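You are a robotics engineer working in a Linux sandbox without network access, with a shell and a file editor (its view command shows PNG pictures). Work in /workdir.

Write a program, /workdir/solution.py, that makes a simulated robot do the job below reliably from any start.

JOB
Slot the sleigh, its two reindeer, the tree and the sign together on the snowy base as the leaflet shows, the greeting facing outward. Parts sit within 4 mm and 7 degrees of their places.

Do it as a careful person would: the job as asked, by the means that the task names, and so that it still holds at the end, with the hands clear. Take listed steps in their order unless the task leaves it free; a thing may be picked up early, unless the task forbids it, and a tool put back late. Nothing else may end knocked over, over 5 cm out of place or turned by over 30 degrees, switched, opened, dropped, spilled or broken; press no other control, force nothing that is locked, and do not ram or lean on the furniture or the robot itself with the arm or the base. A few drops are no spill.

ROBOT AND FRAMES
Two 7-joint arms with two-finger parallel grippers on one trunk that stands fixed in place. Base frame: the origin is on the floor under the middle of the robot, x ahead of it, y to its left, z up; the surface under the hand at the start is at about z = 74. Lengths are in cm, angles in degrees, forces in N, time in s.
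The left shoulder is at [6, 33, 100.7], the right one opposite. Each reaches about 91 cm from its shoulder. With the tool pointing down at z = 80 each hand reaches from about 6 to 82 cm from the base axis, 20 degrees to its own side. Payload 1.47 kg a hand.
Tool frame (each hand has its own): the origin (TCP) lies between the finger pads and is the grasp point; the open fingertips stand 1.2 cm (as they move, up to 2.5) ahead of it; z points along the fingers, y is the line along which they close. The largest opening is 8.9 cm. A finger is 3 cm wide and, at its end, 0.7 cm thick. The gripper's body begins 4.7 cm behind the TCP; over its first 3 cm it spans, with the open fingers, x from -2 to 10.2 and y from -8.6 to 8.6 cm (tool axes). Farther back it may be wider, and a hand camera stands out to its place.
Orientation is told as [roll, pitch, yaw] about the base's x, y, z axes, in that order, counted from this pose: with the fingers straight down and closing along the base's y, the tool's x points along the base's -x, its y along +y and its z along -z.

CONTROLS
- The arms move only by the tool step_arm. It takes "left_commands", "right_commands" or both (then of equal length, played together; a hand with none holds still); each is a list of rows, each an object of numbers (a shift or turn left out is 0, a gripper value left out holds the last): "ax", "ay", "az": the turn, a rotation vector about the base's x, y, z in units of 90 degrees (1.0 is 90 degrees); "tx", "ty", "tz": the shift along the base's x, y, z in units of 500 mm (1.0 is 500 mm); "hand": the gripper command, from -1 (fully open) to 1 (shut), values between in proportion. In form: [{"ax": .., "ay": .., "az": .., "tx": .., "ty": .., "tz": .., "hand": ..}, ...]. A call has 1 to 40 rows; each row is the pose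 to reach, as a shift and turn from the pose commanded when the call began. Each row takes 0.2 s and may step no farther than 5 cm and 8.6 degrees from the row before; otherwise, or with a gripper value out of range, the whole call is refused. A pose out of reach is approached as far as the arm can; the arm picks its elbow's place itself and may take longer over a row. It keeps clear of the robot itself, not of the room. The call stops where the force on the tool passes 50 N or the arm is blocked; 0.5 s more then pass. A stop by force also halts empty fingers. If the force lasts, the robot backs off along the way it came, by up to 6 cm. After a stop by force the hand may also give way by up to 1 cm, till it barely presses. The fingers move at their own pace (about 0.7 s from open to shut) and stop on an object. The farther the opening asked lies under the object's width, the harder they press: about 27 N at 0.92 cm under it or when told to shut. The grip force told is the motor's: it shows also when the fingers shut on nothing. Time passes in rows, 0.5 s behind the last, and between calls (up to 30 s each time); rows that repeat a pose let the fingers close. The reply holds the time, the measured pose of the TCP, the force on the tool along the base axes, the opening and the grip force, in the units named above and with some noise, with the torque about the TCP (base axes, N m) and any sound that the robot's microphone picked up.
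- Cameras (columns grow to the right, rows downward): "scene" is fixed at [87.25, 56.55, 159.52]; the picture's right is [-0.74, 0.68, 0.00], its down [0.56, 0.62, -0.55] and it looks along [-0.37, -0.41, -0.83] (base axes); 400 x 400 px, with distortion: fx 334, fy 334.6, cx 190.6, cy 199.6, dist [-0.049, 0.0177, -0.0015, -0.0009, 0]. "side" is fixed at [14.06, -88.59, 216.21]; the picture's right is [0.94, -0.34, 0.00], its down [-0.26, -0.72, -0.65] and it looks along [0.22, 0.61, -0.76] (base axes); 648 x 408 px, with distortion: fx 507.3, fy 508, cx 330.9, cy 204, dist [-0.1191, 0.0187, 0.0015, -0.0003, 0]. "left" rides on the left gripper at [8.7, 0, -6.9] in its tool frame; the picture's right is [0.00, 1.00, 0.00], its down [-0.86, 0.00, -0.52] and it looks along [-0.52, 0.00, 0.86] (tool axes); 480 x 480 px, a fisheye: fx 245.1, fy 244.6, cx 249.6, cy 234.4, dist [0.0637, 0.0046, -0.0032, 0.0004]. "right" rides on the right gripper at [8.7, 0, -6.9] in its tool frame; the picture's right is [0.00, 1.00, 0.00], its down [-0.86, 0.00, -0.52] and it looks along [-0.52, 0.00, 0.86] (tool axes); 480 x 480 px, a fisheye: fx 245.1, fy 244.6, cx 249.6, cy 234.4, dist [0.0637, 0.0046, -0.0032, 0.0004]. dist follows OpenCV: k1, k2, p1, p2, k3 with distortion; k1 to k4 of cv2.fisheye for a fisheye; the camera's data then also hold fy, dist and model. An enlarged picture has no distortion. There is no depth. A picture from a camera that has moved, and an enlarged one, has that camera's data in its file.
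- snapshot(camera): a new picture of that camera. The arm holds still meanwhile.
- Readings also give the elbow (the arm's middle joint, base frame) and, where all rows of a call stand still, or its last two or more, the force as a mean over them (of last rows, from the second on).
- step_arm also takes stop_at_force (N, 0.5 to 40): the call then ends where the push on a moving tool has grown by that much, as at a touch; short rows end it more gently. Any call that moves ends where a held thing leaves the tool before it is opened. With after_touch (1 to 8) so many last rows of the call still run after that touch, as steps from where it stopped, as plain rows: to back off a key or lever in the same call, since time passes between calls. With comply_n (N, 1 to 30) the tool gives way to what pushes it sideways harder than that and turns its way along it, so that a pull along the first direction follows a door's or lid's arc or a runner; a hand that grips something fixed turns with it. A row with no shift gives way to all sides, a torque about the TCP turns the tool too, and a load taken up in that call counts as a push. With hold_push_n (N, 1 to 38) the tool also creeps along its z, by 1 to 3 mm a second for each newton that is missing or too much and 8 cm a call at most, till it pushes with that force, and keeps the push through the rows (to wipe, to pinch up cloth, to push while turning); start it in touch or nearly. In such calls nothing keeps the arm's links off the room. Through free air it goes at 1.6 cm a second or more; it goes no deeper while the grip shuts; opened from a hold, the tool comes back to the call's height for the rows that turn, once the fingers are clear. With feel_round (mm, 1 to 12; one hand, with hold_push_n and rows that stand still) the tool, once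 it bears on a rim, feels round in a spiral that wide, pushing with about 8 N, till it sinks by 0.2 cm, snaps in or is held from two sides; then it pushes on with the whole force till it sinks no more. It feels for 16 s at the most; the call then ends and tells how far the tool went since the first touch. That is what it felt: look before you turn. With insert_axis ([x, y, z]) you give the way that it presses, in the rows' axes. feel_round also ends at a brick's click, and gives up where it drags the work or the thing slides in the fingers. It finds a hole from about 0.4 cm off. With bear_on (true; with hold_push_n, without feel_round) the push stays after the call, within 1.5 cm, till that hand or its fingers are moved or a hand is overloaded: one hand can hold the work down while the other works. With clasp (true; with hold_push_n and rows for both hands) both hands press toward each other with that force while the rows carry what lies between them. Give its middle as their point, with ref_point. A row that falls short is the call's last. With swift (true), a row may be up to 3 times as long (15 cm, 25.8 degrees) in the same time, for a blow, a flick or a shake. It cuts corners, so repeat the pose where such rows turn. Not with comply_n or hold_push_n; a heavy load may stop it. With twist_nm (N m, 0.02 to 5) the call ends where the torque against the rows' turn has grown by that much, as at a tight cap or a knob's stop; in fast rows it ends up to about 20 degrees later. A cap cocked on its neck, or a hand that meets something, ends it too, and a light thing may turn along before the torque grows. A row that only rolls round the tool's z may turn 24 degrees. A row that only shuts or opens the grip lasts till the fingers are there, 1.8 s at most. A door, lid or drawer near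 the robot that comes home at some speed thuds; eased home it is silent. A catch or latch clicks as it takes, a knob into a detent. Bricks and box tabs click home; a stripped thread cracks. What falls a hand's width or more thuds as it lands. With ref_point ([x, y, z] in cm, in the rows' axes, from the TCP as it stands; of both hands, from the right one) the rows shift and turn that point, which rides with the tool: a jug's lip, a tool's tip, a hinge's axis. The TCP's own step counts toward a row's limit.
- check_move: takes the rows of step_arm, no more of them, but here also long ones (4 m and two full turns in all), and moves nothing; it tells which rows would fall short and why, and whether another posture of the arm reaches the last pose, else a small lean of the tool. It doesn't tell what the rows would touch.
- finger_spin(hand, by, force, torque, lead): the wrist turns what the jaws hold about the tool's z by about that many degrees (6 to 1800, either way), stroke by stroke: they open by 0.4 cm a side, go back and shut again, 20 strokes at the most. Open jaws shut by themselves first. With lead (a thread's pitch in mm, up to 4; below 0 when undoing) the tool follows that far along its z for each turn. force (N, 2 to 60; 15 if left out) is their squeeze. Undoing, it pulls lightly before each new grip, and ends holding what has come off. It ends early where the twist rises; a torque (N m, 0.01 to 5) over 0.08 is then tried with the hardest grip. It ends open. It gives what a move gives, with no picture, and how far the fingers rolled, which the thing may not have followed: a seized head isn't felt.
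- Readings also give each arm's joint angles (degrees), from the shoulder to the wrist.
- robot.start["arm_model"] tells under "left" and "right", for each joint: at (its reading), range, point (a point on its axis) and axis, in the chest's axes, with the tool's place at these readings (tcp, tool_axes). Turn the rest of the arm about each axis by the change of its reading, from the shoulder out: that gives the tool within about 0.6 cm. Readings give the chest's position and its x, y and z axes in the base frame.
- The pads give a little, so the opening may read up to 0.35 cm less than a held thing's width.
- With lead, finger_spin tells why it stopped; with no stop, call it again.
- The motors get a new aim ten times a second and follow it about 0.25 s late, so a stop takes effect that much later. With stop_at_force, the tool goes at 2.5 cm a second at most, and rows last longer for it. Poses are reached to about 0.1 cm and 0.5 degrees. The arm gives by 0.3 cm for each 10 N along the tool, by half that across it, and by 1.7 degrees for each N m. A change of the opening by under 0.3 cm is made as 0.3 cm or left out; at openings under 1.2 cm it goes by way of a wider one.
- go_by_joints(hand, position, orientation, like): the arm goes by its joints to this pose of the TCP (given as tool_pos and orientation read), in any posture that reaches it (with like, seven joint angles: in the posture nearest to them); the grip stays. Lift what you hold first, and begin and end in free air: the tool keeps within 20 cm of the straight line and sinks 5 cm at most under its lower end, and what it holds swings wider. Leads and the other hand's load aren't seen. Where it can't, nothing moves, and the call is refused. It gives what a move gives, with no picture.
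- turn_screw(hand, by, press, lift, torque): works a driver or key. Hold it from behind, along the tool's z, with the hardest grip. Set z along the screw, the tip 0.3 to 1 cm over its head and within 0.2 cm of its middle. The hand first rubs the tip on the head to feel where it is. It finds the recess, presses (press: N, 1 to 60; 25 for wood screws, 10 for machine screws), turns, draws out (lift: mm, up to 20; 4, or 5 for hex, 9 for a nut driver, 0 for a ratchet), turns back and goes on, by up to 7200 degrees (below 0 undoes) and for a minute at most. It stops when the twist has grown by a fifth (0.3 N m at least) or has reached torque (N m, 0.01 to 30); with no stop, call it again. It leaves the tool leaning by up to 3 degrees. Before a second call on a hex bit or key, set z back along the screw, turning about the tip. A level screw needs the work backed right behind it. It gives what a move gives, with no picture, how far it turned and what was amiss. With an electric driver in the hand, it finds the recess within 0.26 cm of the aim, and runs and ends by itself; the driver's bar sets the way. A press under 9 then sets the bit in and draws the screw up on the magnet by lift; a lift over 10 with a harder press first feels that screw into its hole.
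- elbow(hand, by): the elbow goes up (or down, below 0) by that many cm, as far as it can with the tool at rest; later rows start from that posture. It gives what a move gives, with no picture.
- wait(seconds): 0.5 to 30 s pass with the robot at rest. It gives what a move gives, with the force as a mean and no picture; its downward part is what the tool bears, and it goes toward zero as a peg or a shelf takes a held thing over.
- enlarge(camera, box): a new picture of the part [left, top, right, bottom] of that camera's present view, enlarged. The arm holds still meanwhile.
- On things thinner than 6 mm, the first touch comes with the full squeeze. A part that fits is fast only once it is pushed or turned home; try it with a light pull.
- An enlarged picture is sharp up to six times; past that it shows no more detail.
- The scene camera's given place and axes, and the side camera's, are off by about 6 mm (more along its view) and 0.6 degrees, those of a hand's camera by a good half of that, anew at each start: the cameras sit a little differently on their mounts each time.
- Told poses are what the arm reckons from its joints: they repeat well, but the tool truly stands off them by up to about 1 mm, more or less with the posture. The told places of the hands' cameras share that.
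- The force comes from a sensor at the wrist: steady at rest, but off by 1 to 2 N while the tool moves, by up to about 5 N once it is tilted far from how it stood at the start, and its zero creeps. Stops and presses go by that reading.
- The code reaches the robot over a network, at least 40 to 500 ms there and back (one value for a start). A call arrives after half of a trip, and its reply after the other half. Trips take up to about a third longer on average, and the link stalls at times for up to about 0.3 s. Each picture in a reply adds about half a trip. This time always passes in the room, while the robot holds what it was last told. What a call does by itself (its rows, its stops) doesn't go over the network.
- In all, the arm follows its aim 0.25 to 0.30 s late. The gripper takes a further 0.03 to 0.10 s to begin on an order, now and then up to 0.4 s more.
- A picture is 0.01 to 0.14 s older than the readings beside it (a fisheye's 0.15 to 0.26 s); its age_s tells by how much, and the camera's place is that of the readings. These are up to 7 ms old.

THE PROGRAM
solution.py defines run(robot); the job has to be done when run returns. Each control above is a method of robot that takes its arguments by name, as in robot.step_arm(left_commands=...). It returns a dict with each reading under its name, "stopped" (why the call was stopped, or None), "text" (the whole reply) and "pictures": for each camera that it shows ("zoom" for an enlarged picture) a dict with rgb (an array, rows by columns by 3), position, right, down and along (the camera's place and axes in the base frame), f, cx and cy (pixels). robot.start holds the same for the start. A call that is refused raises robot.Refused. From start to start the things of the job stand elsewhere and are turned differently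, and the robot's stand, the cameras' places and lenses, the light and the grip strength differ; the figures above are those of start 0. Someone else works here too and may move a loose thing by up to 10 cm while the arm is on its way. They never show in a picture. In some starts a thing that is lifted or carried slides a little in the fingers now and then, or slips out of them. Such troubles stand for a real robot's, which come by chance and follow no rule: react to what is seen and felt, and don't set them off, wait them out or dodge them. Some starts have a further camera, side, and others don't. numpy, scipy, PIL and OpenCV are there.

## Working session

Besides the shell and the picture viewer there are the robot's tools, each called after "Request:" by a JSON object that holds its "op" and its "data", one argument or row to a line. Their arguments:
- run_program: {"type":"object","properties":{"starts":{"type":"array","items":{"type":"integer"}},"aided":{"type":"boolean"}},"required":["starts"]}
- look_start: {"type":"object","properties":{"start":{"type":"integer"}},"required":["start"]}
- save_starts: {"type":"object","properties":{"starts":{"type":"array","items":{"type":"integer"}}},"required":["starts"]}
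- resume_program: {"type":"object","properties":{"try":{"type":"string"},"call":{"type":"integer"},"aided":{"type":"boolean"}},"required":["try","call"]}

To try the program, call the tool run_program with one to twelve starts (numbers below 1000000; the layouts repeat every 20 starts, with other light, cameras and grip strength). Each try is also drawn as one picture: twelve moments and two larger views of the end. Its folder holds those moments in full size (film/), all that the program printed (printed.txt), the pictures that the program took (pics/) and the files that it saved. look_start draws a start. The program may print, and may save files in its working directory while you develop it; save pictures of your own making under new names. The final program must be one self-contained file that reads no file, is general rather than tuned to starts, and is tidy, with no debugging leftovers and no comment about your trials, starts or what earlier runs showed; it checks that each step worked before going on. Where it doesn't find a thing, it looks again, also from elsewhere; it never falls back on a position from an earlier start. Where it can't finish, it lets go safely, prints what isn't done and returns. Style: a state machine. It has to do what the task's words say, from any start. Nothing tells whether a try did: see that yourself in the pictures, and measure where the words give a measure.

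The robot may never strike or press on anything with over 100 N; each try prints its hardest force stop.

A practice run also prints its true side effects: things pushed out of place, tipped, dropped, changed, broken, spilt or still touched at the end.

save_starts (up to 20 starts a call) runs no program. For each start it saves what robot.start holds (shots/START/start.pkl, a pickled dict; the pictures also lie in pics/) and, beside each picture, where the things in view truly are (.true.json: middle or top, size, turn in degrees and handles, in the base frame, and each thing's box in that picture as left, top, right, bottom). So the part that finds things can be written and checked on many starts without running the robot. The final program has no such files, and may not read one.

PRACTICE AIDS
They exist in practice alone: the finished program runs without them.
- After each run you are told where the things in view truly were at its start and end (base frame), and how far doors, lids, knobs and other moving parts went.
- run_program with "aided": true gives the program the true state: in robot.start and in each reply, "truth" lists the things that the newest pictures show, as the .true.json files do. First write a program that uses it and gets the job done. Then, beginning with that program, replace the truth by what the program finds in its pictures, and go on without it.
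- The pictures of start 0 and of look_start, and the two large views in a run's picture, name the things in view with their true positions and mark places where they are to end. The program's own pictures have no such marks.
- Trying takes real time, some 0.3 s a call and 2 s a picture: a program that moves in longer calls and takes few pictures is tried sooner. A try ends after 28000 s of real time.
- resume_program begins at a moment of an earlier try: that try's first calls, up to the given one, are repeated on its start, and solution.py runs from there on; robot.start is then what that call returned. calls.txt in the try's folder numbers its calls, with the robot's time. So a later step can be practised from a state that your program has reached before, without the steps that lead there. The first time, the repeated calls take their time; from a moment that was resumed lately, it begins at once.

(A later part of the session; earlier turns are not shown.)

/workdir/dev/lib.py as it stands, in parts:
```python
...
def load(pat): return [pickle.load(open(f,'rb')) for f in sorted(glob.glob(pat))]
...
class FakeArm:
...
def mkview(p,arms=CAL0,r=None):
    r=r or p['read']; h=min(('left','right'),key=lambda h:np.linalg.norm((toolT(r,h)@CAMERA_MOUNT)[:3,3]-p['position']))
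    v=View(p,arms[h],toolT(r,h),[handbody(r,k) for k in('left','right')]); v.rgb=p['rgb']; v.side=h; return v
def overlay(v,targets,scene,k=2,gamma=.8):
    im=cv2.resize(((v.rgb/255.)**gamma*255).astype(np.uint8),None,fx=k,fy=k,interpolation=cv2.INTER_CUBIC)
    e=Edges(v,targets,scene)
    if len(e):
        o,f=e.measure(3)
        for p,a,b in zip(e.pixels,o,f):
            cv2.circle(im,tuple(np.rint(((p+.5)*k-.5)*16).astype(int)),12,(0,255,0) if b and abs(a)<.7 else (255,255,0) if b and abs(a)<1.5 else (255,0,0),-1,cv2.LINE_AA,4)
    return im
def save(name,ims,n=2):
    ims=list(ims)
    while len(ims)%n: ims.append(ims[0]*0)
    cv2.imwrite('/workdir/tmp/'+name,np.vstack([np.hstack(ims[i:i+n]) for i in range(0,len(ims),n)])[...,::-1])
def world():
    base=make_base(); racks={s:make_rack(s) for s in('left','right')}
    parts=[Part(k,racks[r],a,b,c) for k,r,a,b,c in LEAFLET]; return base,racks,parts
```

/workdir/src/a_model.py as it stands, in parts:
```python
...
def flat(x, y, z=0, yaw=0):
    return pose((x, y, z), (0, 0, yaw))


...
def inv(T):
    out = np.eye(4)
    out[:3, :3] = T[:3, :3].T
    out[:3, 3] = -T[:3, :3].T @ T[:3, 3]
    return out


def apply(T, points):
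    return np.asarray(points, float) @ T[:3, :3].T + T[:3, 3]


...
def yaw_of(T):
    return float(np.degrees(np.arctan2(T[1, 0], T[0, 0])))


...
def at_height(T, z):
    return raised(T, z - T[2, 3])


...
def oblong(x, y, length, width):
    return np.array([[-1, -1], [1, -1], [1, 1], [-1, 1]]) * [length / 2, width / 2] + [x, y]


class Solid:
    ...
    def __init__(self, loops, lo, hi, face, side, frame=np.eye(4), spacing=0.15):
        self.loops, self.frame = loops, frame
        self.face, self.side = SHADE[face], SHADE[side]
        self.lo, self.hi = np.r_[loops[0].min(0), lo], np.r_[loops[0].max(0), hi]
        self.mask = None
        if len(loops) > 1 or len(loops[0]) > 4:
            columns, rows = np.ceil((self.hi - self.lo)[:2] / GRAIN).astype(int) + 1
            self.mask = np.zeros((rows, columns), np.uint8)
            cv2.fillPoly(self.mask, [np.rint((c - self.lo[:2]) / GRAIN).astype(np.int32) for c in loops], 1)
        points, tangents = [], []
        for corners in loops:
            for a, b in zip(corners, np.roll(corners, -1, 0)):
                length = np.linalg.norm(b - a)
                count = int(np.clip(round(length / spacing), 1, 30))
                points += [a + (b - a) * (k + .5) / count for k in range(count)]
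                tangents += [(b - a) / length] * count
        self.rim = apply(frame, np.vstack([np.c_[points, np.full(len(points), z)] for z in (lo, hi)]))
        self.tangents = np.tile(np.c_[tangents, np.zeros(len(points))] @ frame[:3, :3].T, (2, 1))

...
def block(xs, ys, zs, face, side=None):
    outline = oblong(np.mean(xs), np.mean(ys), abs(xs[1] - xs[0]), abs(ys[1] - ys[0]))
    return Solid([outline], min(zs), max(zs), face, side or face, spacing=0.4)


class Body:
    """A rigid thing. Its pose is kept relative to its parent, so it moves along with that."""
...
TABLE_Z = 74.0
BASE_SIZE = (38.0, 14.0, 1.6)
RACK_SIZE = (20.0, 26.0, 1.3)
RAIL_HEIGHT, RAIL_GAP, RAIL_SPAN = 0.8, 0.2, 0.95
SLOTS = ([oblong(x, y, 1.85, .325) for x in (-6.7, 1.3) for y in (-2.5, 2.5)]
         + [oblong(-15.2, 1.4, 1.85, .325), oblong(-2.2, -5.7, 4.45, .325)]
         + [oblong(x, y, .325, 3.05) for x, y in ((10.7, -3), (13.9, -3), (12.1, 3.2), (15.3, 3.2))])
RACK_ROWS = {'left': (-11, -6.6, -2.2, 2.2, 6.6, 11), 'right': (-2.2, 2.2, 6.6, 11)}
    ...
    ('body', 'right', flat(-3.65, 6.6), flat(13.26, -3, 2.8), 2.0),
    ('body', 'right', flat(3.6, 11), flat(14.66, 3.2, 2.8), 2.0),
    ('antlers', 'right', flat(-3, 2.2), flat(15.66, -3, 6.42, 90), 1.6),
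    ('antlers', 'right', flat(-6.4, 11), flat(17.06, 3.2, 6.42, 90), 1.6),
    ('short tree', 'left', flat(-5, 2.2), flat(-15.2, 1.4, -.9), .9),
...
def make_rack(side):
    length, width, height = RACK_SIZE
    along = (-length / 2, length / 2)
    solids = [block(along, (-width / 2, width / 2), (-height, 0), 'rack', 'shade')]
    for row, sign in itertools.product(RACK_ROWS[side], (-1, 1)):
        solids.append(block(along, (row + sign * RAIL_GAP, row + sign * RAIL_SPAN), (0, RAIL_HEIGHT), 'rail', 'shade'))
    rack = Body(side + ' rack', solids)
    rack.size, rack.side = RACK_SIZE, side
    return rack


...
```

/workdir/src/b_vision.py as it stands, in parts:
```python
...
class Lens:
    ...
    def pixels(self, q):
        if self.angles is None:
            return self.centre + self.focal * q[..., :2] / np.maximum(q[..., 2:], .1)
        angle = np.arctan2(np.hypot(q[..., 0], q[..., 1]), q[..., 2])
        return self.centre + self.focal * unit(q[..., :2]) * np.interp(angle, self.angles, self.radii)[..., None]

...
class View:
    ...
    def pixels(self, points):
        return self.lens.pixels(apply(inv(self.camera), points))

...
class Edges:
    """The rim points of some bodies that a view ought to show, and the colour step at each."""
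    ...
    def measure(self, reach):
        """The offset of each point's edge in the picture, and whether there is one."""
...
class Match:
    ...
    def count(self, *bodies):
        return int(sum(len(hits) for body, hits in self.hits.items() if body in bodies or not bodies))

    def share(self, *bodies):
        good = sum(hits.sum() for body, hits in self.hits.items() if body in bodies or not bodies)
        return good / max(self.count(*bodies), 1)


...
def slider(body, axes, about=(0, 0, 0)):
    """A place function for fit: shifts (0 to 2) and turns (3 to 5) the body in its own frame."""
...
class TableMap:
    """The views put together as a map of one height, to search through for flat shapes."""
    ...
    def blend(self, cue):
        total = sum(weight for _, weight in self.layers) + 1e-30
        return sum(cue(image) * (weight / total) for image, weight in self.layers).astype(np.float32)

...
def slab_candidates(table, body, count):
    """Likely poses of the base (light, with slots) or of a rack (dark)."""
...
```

View /workdir/tmp/lrack.png

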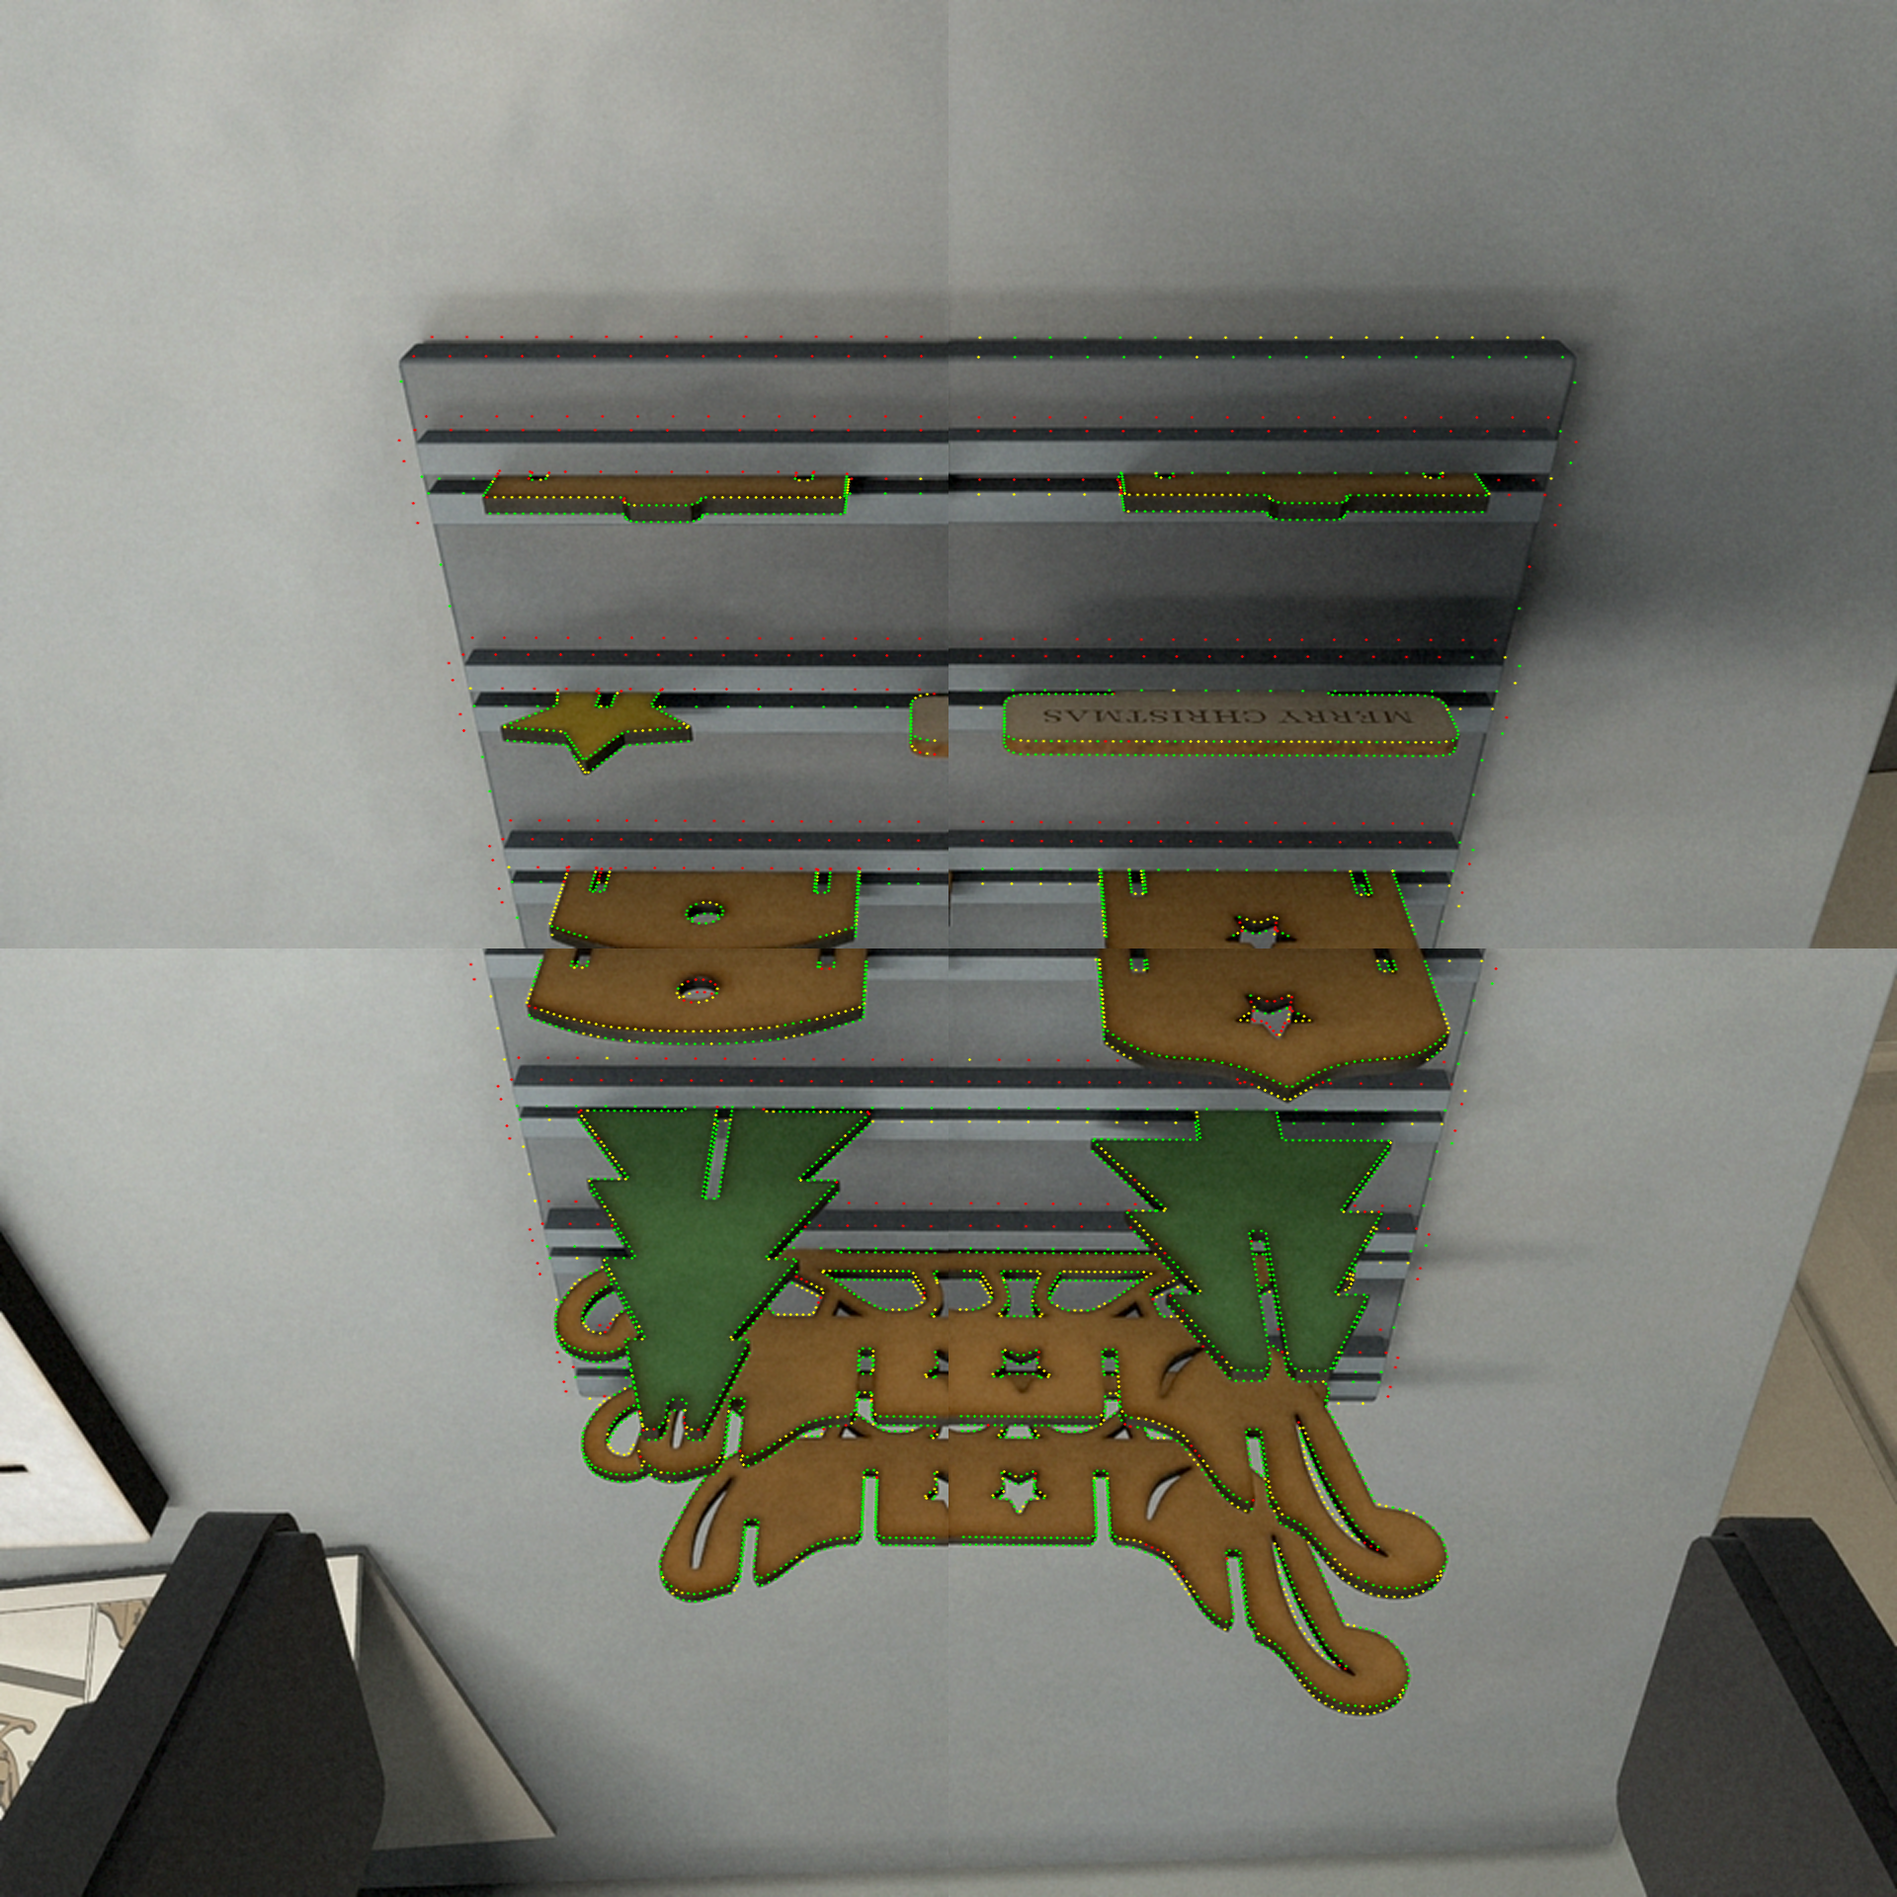

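```bash
cd /workdir; sed -i 's/flat(3.6, 11)/flat(3.85, 11)/; s/flat(-6.4, 11)/flat(-6, 11)/' src/a_model.py; cat > dev/t2.py <<'E'
from lib import *
base,racks,parts=world()
base.local=flat(53.88,12.2,75.6,-1.2); racks['left'].local=flat(56.133,44.274,75.3,-95.7); racks['right'].local=flat(48.028,-16.368,75.3,-104.18)@flat(0,2.2)
scene=[base,*racks.values(),*parts]
V={}
for s,n in(('left','lrack'),('right','rrack')):
    vs=V[s]=[mkview(p) for p in load(f'runs/007_start0/p*_{n}.pkl')]; R=racks[s]; mine=[p for p in parts if p.rack is R]
    m=fit(vs,mine,scene,slider(R,(0,1,2,3,4,5)),[1,1,.2,.3,.3,3],[1,1,0,0,0,3]); print(m.x,m.share())
g=np.array([10,13,1.3,9.7,.2,.75,.8,0.])
def build(side,g):
    sol=[block((-g[0],g[0]),(-g[1],g[1]),(-g[2]+g[7],g[7]),'rack','shade')]
    for row,sg in itertools.product(RACK_ROWS[side],(-1,1)): sol.append(block((-g[3],g[3]),(row+sg*g[4],row+sg*g[5]),(g[7],g[6]),'rail','shade'))
    return sol
for it,w in enumerate((8,5,3,2,2)):
    A=[];b=[]
    for s in racks:
        R=racks[s]; new=Body('r',build(s,g)); R.solids,R.rim,R.tangents=new.solids,new.rim,new.tangents
        for v in V[s]:
            e=Edges(v,[R],scene); o,f=e.measure(w); L=e.local; J=np.zeros((len(e),8,3))
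            J[abs(abs(L[:,0])-g[0])<1e-6,0,0]=1; J[abs(abs(L[:,0])-g[3])<1e-6,3,0]=1; J[:,:,0]*=np.sign(L[:,:1])
            J[abs(abs(L[:,1])-g[1])<1e-6,1,1]=np.sign(L[abs(abs(L[:,1])-g[1])<1e-6,1])
            for row in RACK_ROWS[s]:
                for k in(4,5):
                    i=abs(abs(L[:,1]-row)-g[k])<1e-6; J[i,k,1]=np.sign(L[i,1]-row)
            J[abs(L[:,2]+g[2]-g[7])<1e-6,2,2]=-1; J[abs(L[:,2]-g[6])<1e-6,6,2]=1; J[L[:,2]<g[7]+1e-6,7,2]=1
            d=((v.pixels(apply(R.pose,L[:,None]+.01*J))-e.pixels[:,None])*e.normals[:,None]).sum(2)*100
            A.append(d[f]); b.append(o[f])
    A=np.vstack(A); b=np.concatenate(b); o=least_squares(lambda x:np.r_[A@x-b,x*5],np.zeros(8),loss='cauchy',f_scale=w/4); g=g+o.x; print(g,len(b),np.median(abs(o.fun)))
# base
ps=load('runs/005_start0/p*_base_*.pkl'); ps=[p for i,p in enumerate(ps) if i not in (12,13,14,15,16,39)]
vs=[mkview(p) for p in ps]
m=fit(vs[:8],[base],scene,slider(base,(0,1,2,5)),[1,1,.2,3],[1,1,0,3]); print(m.x,m.share(),m.count())
A=[];b=[];K=[]
for v in vs:
    e=Edges(v,[base],scene)
    if not len(e): continue
    o,f=e.measure(3); d=((v.pixels(apply(base.pose,e.local[:,None]+.01*np.eye(3)[:2]))-e.pixels[:,None])*e.normals[:,None]).sum(2)*100
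    A.append(d[f]); b.append(o[f]); K.append(e.local[f])
A=np.vstack(A); b=np.concatenate(b); K=np.vstack(K)
for c in [oblong(0,0,38,14)]+SLOTS:
    out=[]
    for ax in(0,1):
        for val in(c[:,ax].min(),c[:,ax].max()):
            i=(abs(K[:,ax]-val)<1e-6)&(abs(K[:,1-ax]-c[:,1-ax].mean())<np.ptp(c[:,1-ax])/2)
            out.append('%6.3f(%3d)'%(np.median(b[i]/A[i,ax]) if i.any() else 0,i.sum()))
    print(c.mean(0),*out)
save('a.png',[overlay(vs[i],[base],scene) for i in(0,5,20,30)])
E
python dev/t2.py
```

```text
[-0.014  0.064  0.058  0.073  0.117 -0.222] 0.9117891816920943
[-0.008  0.002  0.023 -0.23   0.027  0.113] 0.938949938949939
[ 9.964 12.962  1.259  9.726  0.159  0.748  0.807  0.034] 1236 0.3216030185351217
[ 9.967 12.964  1.248  9.724  0.159  0.75   0.806  0.035] 1240 0.2991094028013623
[ 9.967 12.967  1.237  9.724  0.16   0.754  0.804  0.036] 1239 0.28304386871106907
[ 9.967 12.969  1.228  9.724  0.161  0.756  0.804  0.037] 1237 0.2719691457063901
[ 9.967 12.968  1.228  9.724  0.161  0.756  0.803  0.037] 1235 0.26640829551375667
[ 0.006 -0.028  0.015  0.021] 0.9820736434108527 2064
[0. 0.] -0.007( 31) -0.128( 30)  0.011(550) -0.014(525)
[-6.7 -2.5] -0.006( 62)  0.011( 62) -0.001(372)  0.002(372)
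[-6.7  2.5]  0.002( 62)  0.009( 62)  0.002(372)  0.004(372)
[ 1.3 -2.5] -0.005( 67)  0.010( 66) -0.006(396) -0.005(396)
[1.3 2.5] -0.002( 66)  0.014( 66)  0.003(396) -0.000(396)
[-15.2   1.4] -0.002(  8)  0.008( 12) -0.006( 57)  0.002( 57)
[-2.2 -5.7]  0.001( 64)  0.011( 68) -0.008(976)  0.007(976)
[10.7 -3. ] -0.011(217)  0.005(191) -0.008( 21) -0.002( 20)
[13.9 -3. ] -0.011(105)  0.014(104) -0.009( 10) -0.012( 12)
[12.1  3.2]  0.006(194)  0.022(184) -0.009( 20)  0.004( 18)
[15.3  3.2]  0.001( 88)  0.058( 80) -0.024( 10)  0.000(  8)
```

View /workdir/tmp/a.png

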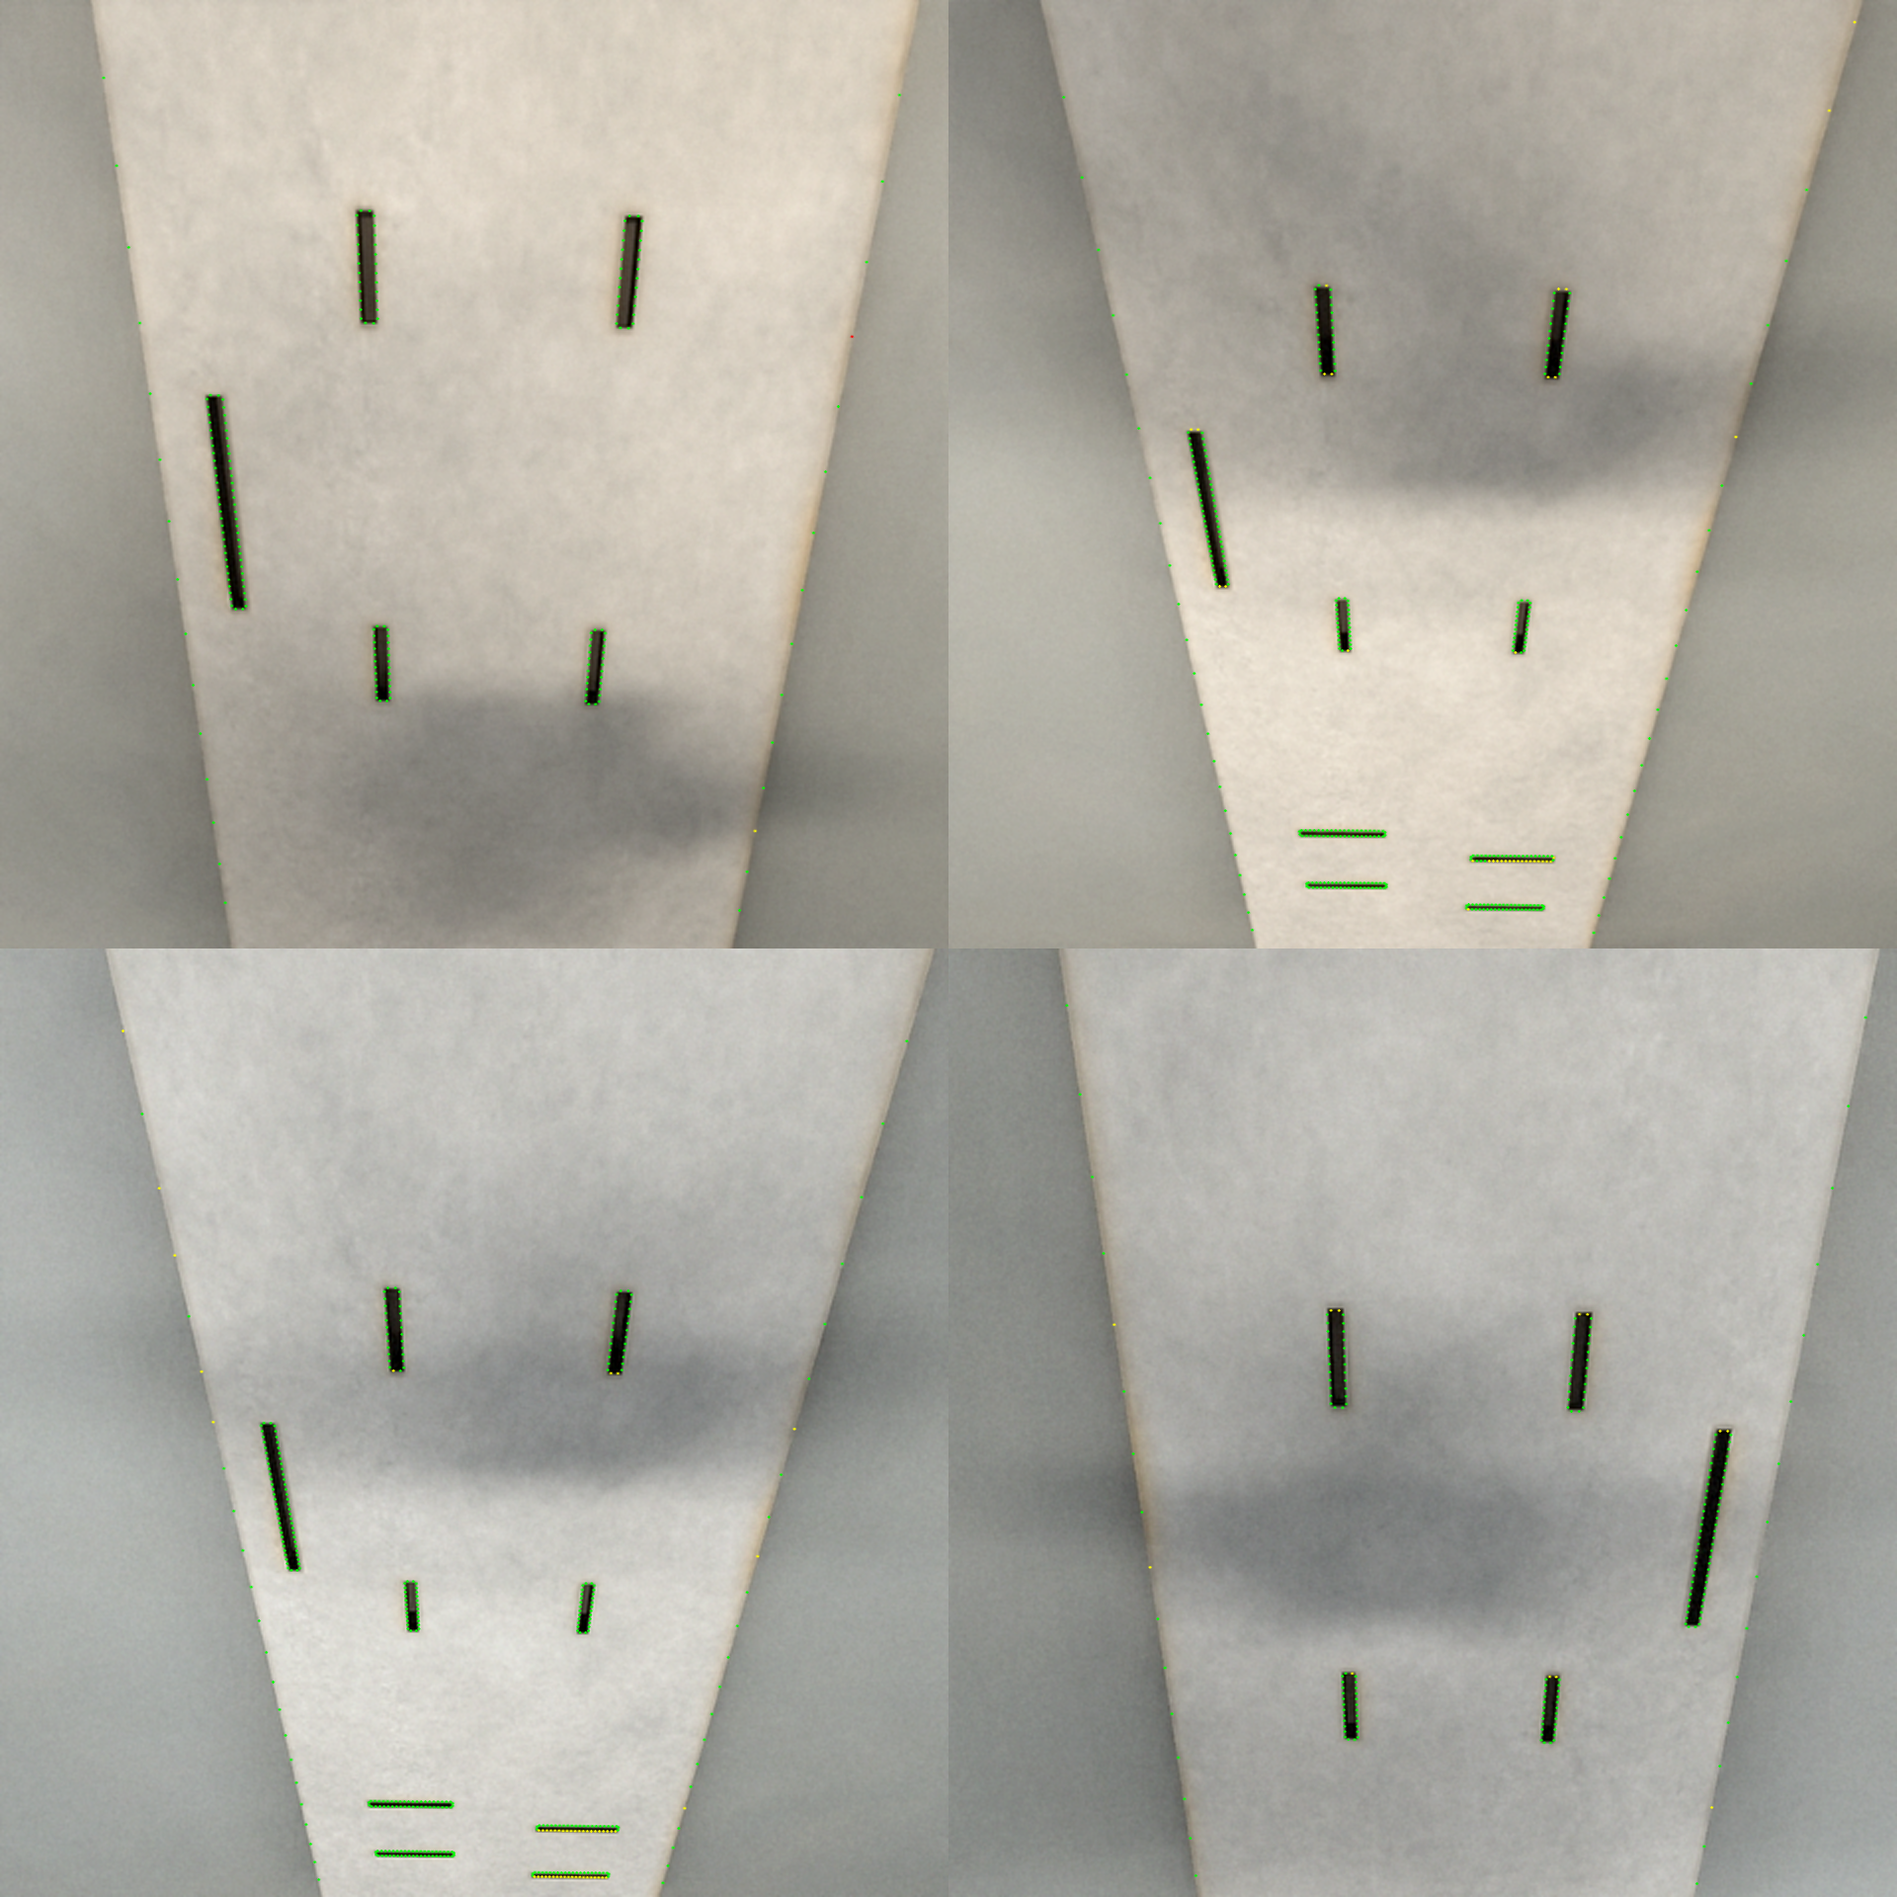

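```bash
cd /workdir; python - <<'E'
import re
s=open('src/a_model.py').read()
s=s.replace("RAIL_HEIGHT, RAIL_GAP, RAIL_SPAN = 0.8, 0.2, 0.95","RAIL_LENGTH, RAIL_HEIGHT, RAIL_GAP, RAIL_SPAN = 19.45, 0.8, 0.16, 0.76")
s=s.replace("""    along = (-length / 2, length / 2)
    solids = [block(along, (-width / 2, width / 2), (-height, 0), 'rack', 'shade')]
""","""    solids = [block((-length / 2, length / 2), (-width / 2, width / 2), (-height, 0), 'rack', 'shade')]
    along = (-RAIL_LENGTH / 2, RAIL_LENGTH / 2)
""")
s=s.replace("RACK_SIZE = (20.0, 26.0, 1.3)","RACK_SIZE = (19.94, 25.94, 1.3)")
s=s.replace("count = int(np.clip(round(length / spacing), 1, 30))","count = max(1, round(length / (spacing if length < 10 else .4)))")
open('src/a_model.py','w').write(s)
E
cat > dev/t3.py <<'E'
from lib import *
for i in range(20):
    s=pickle.load(open(f'shots/{i}/start.pkl','rb')); th=json.load(open(f'shots/{i}/pics/000_scene.true.json'))['things']
    tru={'base':flat(*th[0]['centre'][:2],75.6,th[0]['yaw']),'left rack':flat(*th[1]['centre'][:2],75.3,th[1]['yaw'])@flat(-.2,-6.6),'right rack':flat(*th[14]['centre'][:2],75.3,th[14]['yaw'])@flat(0,2.2)}
    base,racks,parts=world(); arms={h:FakeArm() for h in('left','right')}
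    vs=[mkview(s['pictures'][h],arms,s) for h in arms]
    t=time.time(); M=TableMap(vs,75.5); out=''
    C={'base':slab_candidates(M,base,4)}; C['left rack']=C['right rack']=[c@flat(0,0,0,a) for c in slab_candidates(M,racks['left'],5) for a in(0,180)]
    for b in (base,*racks.values()):
        mine=[b]+[p for p in parts if p.parent is b]; res=[]
        for c in C[b.name]:
            b.local=at_height(c,TABLE_Z+b.size[2]); m=fit(vs,mine,mine,slider(b,(0,1,5)),[1,1,3],[.8,.8,3])
            e=inv(tru[b.name])@b.local; res.append((round(m.share(),2),m.count(),round(np.linalg.norm(e[:2,3]),1),round(yaw_of(e))))
        res=[tuple(map(float,r)) for r in res]; out+=' | %s'%sorted(res)[::-1][:2]
    print(i,'%.1f'%(time.time()-t),out)
E
python dev/t3.py
```

```text
Still running in the background as job /tmp/bash_jobs.1000/b7e91318b245 (pid 1938).
```

```bash
cat /tmp/bash_jobs.1000/b7e91318b245/stdout /tmp/bash_jobs.1000/b7e91318b245/stderr; top -bn1 | head -12
```

```text
0 29.4  | [(0.64, 1117.0, 0.8, 0.0), (0.32, 1266.0, 5.9, -180.0)] | [(0.79, 4829.0, 1.0, 0.0), (0.33, 4214.0, 1.0, -180.0)] | [(0.73, 4230.0, 0.4, 0.0), (0.37, 3103.0, 62.3, -172.0)]
1 24.4  | [(0.75, 1199.0, 0.4, 0.0), (0.48, 1254.0, 5.1, 180.0)] | [(0.96, 4066.0, 0.5, 0.0), (0.39, 4158.0, 4.9, 0.0)] | [(0.71, 4225.0, 0.6, 0.0), (0.35, 2736.0, 63.5, -164.0)]
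2 25.6  | [(0.95, 738.0, 0.3, 0.0), (0.61, 592.0, 7.7, 0.0)] | [(0.87, 2875.0, 0.2, 0.0), (0.33, 2717.0, 0.3, -180.0)] | [(0.9, 3289.0, 0.4, 0.0), (0.37, 3184.0, 0.3, -180.0)]
3 31.7  | [(0.63, 1130.0, 0.1, 0.0), (0.31, 1218.0, 5.4, -180.0)] | [(0.73, 4903.0, 0.3, 0.0), (0.32, 4901.0, 0.2, -180.0)] | [(0.88, 3666.0, 0.4, 0.0), (0.38, 3693.0, 0.3, -180.0)]
4 31.7  | [(0.58, 1236.0, 0.4, 0.0), (0.3, 1126.0, 5.0, 180.0)] | [(0.68, 5355.0, 0.5, -1.0), (0.33, 5467.0, 4.3, -1.0)] | [(0.78, 4312.0, 0.3, 0.0), (0.37, 3305.0, 57.8, -180.0)]
5 35.9  | [(0.69, 1121.0, 0.6, -1.0), (0.39, 1229.0, 5.8, 179.0)] | [(0.87, 2845.0, 1.4, -1.0), (0.3, 3045.0, 1.2, 179.0)] | [(0.79, 4664.0, 0.3, 0.0), (0.34, 4053.0, 0.3, 180.0)]
6 23.1  | [(0.93, 348.0, 1.1, 0.0), (0.79, 233.0, 1.3, 180.0)] | [(0.86, 1459.0, 0.7, 0.0), (0.25, 3017.0, 66.5, -174.0)] | [(0.83, 2517.0, 0.5, 0.0), (0.35, 2326.0, 0.5, 180.0)]
7 33.7  | [(0.54, 1260.0, 0.8, 0.0), (0.25, 1276.0, 5.6, 180.0)] | [(0.76, 5521.0, 0.5, 0.0), (0.33, 5266.0, 0.8, -180.0)] | [(0.88, 3986.0, 0.6, 1.0), (0.37, 3969.0, 0.5, -179.0)]
8 25.6  | [(1.0, 1125.0, 0.1, 0.0), (0.53, 1177.0, 5.3, 180.0)] | [(0.91, 4103.0, 0.2, 0.0), (0.34, 3974.0, 67.8, -172.0)] | [(0.93, 3163.0, 0.2, 0.0), (0.44, 2843.0, 0.2, 180.0)]
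9 41.0  | [(0.96, 1134.0, 0.5, 0.0), (0.5, 1254.0, 5.6, 180.0)] | [(0.71, 5514.0, 0.4, 0.0), (0.26, 6072.0, 0.4, 180.0)] | [(0.85, 4296.0, 0.5, 0.0), (0.3, 4361.0, 4.5, 179.0)]
10 28.3  | [(0.51, 1279.0, 0.3, 1.0), (0.22, 1271.0, 5.4, 180.0)] | [(0.83, 3895.0, 0.2, -1.0), (0.34, 4527.0, 4.5, -1.0)] | [(0.7, 3356.0, 0.5, 0.0), (0.37, 2940.0, 67.6, 154.0)]
11 23.4  | [(0.98, 332.0, 1.1, 0.0), (0.29, 637.0, 51.9, -117.0)] | [(0.94, 737.0, 0.9, 0.0), (0.38, 1284.0, 0.9, -180.0)] | [(0.91, 2158.0, 0.2, 0.0), (0.57, 594.0, 63.4, 4.0)]
12 35.7  | [(0.67, 1183.0, 0.4, -1.0), (0.33, 1236.0, 5.1, 179.0)] | [(0.93, 3180.0, 0.1, 0.0), (0.26, 3816.0, 0.1, 180.0)] | [(0.89, 4511.0, 0.2, 0.0), (0.37, 4418.0, 0.2, 180.0)]
13 35.5  | [(0.77, 1118.0, 0.3, 0.0), (0.45, 865.0, 5.0, 180.0)] | [(0.77, 5656.0, 0.3, -1.0), (0.4, 5431.0, 4.6, 0.0)] | [(0.88, 3182.0, 0.4, 0.0), (0.35, 3143.0, 0.4, 180.0)]
14 26.4  | [(0.99, 670.0, 0.6, 0.0), (0.5, 747.0, 5.6, 180.0)] | [(0.95, 3194.0, 0.5, 0.0), (0.34, 3006.0, 4.8, 1.0)] | [(0.81, 1952.0, 0.6, 1.0), (0.42, 1553.0, 0.1, -180.0)]
15 26.6  | [(0.74, 1148.0, 0.5, 0.0), (0.4, 1115.0, 5.5, 180.0)] | [(0.94, 3300.0, 0.3, -1.0), (0.31, 3248.0, 4.7, -1.0)] | [(0.86, 3945.0, 0.5, 0.0), (0.37, 3352.0, 0.5, 180.0)]
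16 26.0  | [(1.0, 1236.0, 0.2, 0.0), (0.5, 1250.0, 5.6, 180.0)] | [(0.93, 4626.0, 0.2, 0.0), (0.42, 4469.0, 4.6, 0.0)] | [(0.94, 2899.0, 0.2, 1.0), (0.39, 3080.0, 64.7, 174.0)]
17 25.6  | [(0.99, 1037.0, 0.3, 0.0), (0.58, 1031.0, 5.1, -180.0)] | [(0.96, 3491.0, 0.1, 1.0), (0.34, 3250.0, 4.3, 1.0)] | [(0.95, 4352.0, 0.4, 0.0), (0.41, 3742.0, 0.4, -180.0)]
18 33.0  | [(0.94, 1280.0, 0.6, 0.0), (0.45, 1276.0, 5.0, -180.0)] | [(0.77, 3025.0, 0.6, 0.0), (0.26, 3494.0, 0.4, 180.0)] | [(0.68, 4190.0, 0.5, 0.0), (0.29, 2484.0, 66.3, 172.0)]
19 28.1  | [(1.0, 1204.0, 0.2, 0.0), (0.47, 1264.0, 5.2, 180.0)] | [(0.86, 4834.0, 0.2, 0.0), (0.49, 4317.0, 4.2, 0.0)] | [(0.94, 3302.0, 0.2, 0.0), (0.48, 2719.0, 0.2, -180.0)]
top - 13:00:25 up  1:03,  0 users,  load average: 0.13, 0.59, 0.44
Tasks: 80 total, 1 running, 79 sleep, 0 d-sleep, 0 stopped, 0 zombie
%Cpu(s):  0.0 us,  2.4 sy,  0.0 ni, 97.6 id,  0.0 wa,  0.0 hi,  0.0 si,  0.0 st 
MiB Mem :   3984.7 total,   3853.2 free,    225.3 used,     60.1 buff/cache     
MiB Swap:      0.0 total,      0.0 free,      0.0 used.   3759.5 avail Mem 

  PID USER      PR  NI    VIRT    RES    SHR S  %CPU  %MEM     TIME+ COMMAND
    1 root      10 -10   64832  12940   9968 S   0.0   0.3   0:13.04 process_a+
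    2 root      20   0       0      0      0 S   0.0   0.0   0:00.00 kthreadd
    3 root      20   0       0      0      0 S   0.0   0.0   0:00.00 pool_work+
    4 root       0 -20       0      0      0 I   0.0   0.0   0:00.00 kworker/R+
    5 root       0 -20       0      0      0 I   0.0   0.0   0:00.00 kworker/R+
```

```bash
cd /workdir; cat > dev/t4.py <<'E'
from lib import *
ims=[]
for i in range(20):
    s=pickle.load(open(f'shots/{i}/start.pkl','rb')); arms={h:FakeArm() for h in('left','right')}
    vs=[mkview(s['pictures'][h],arms,s) for h in arms]
    M=TableMap(vs,74,(10,110),(-70,70)); im=np.dstack([M.blend(lambda a:(a@np.linalg.inv(FEATURES).T)[...,k]) for k in range(3)])
    im=(im.clip(0,1)*255).astype(np.uint8).transpose(1,0,2)[::-1,::-1].copy()
    for x in range(20,110,10): cv2.line(im,(0,(110-x)*4),(560,(110-x)*4),(255,0,0) if x in(20,70) else (0,120,255),1)
    cv2.putText(im,str(i),(5,25),0,.9,(255,255,0),2); ims.append(im)
save('a.png',ims,4)
E
python dev/t4.py
```

```text
(no output)
```

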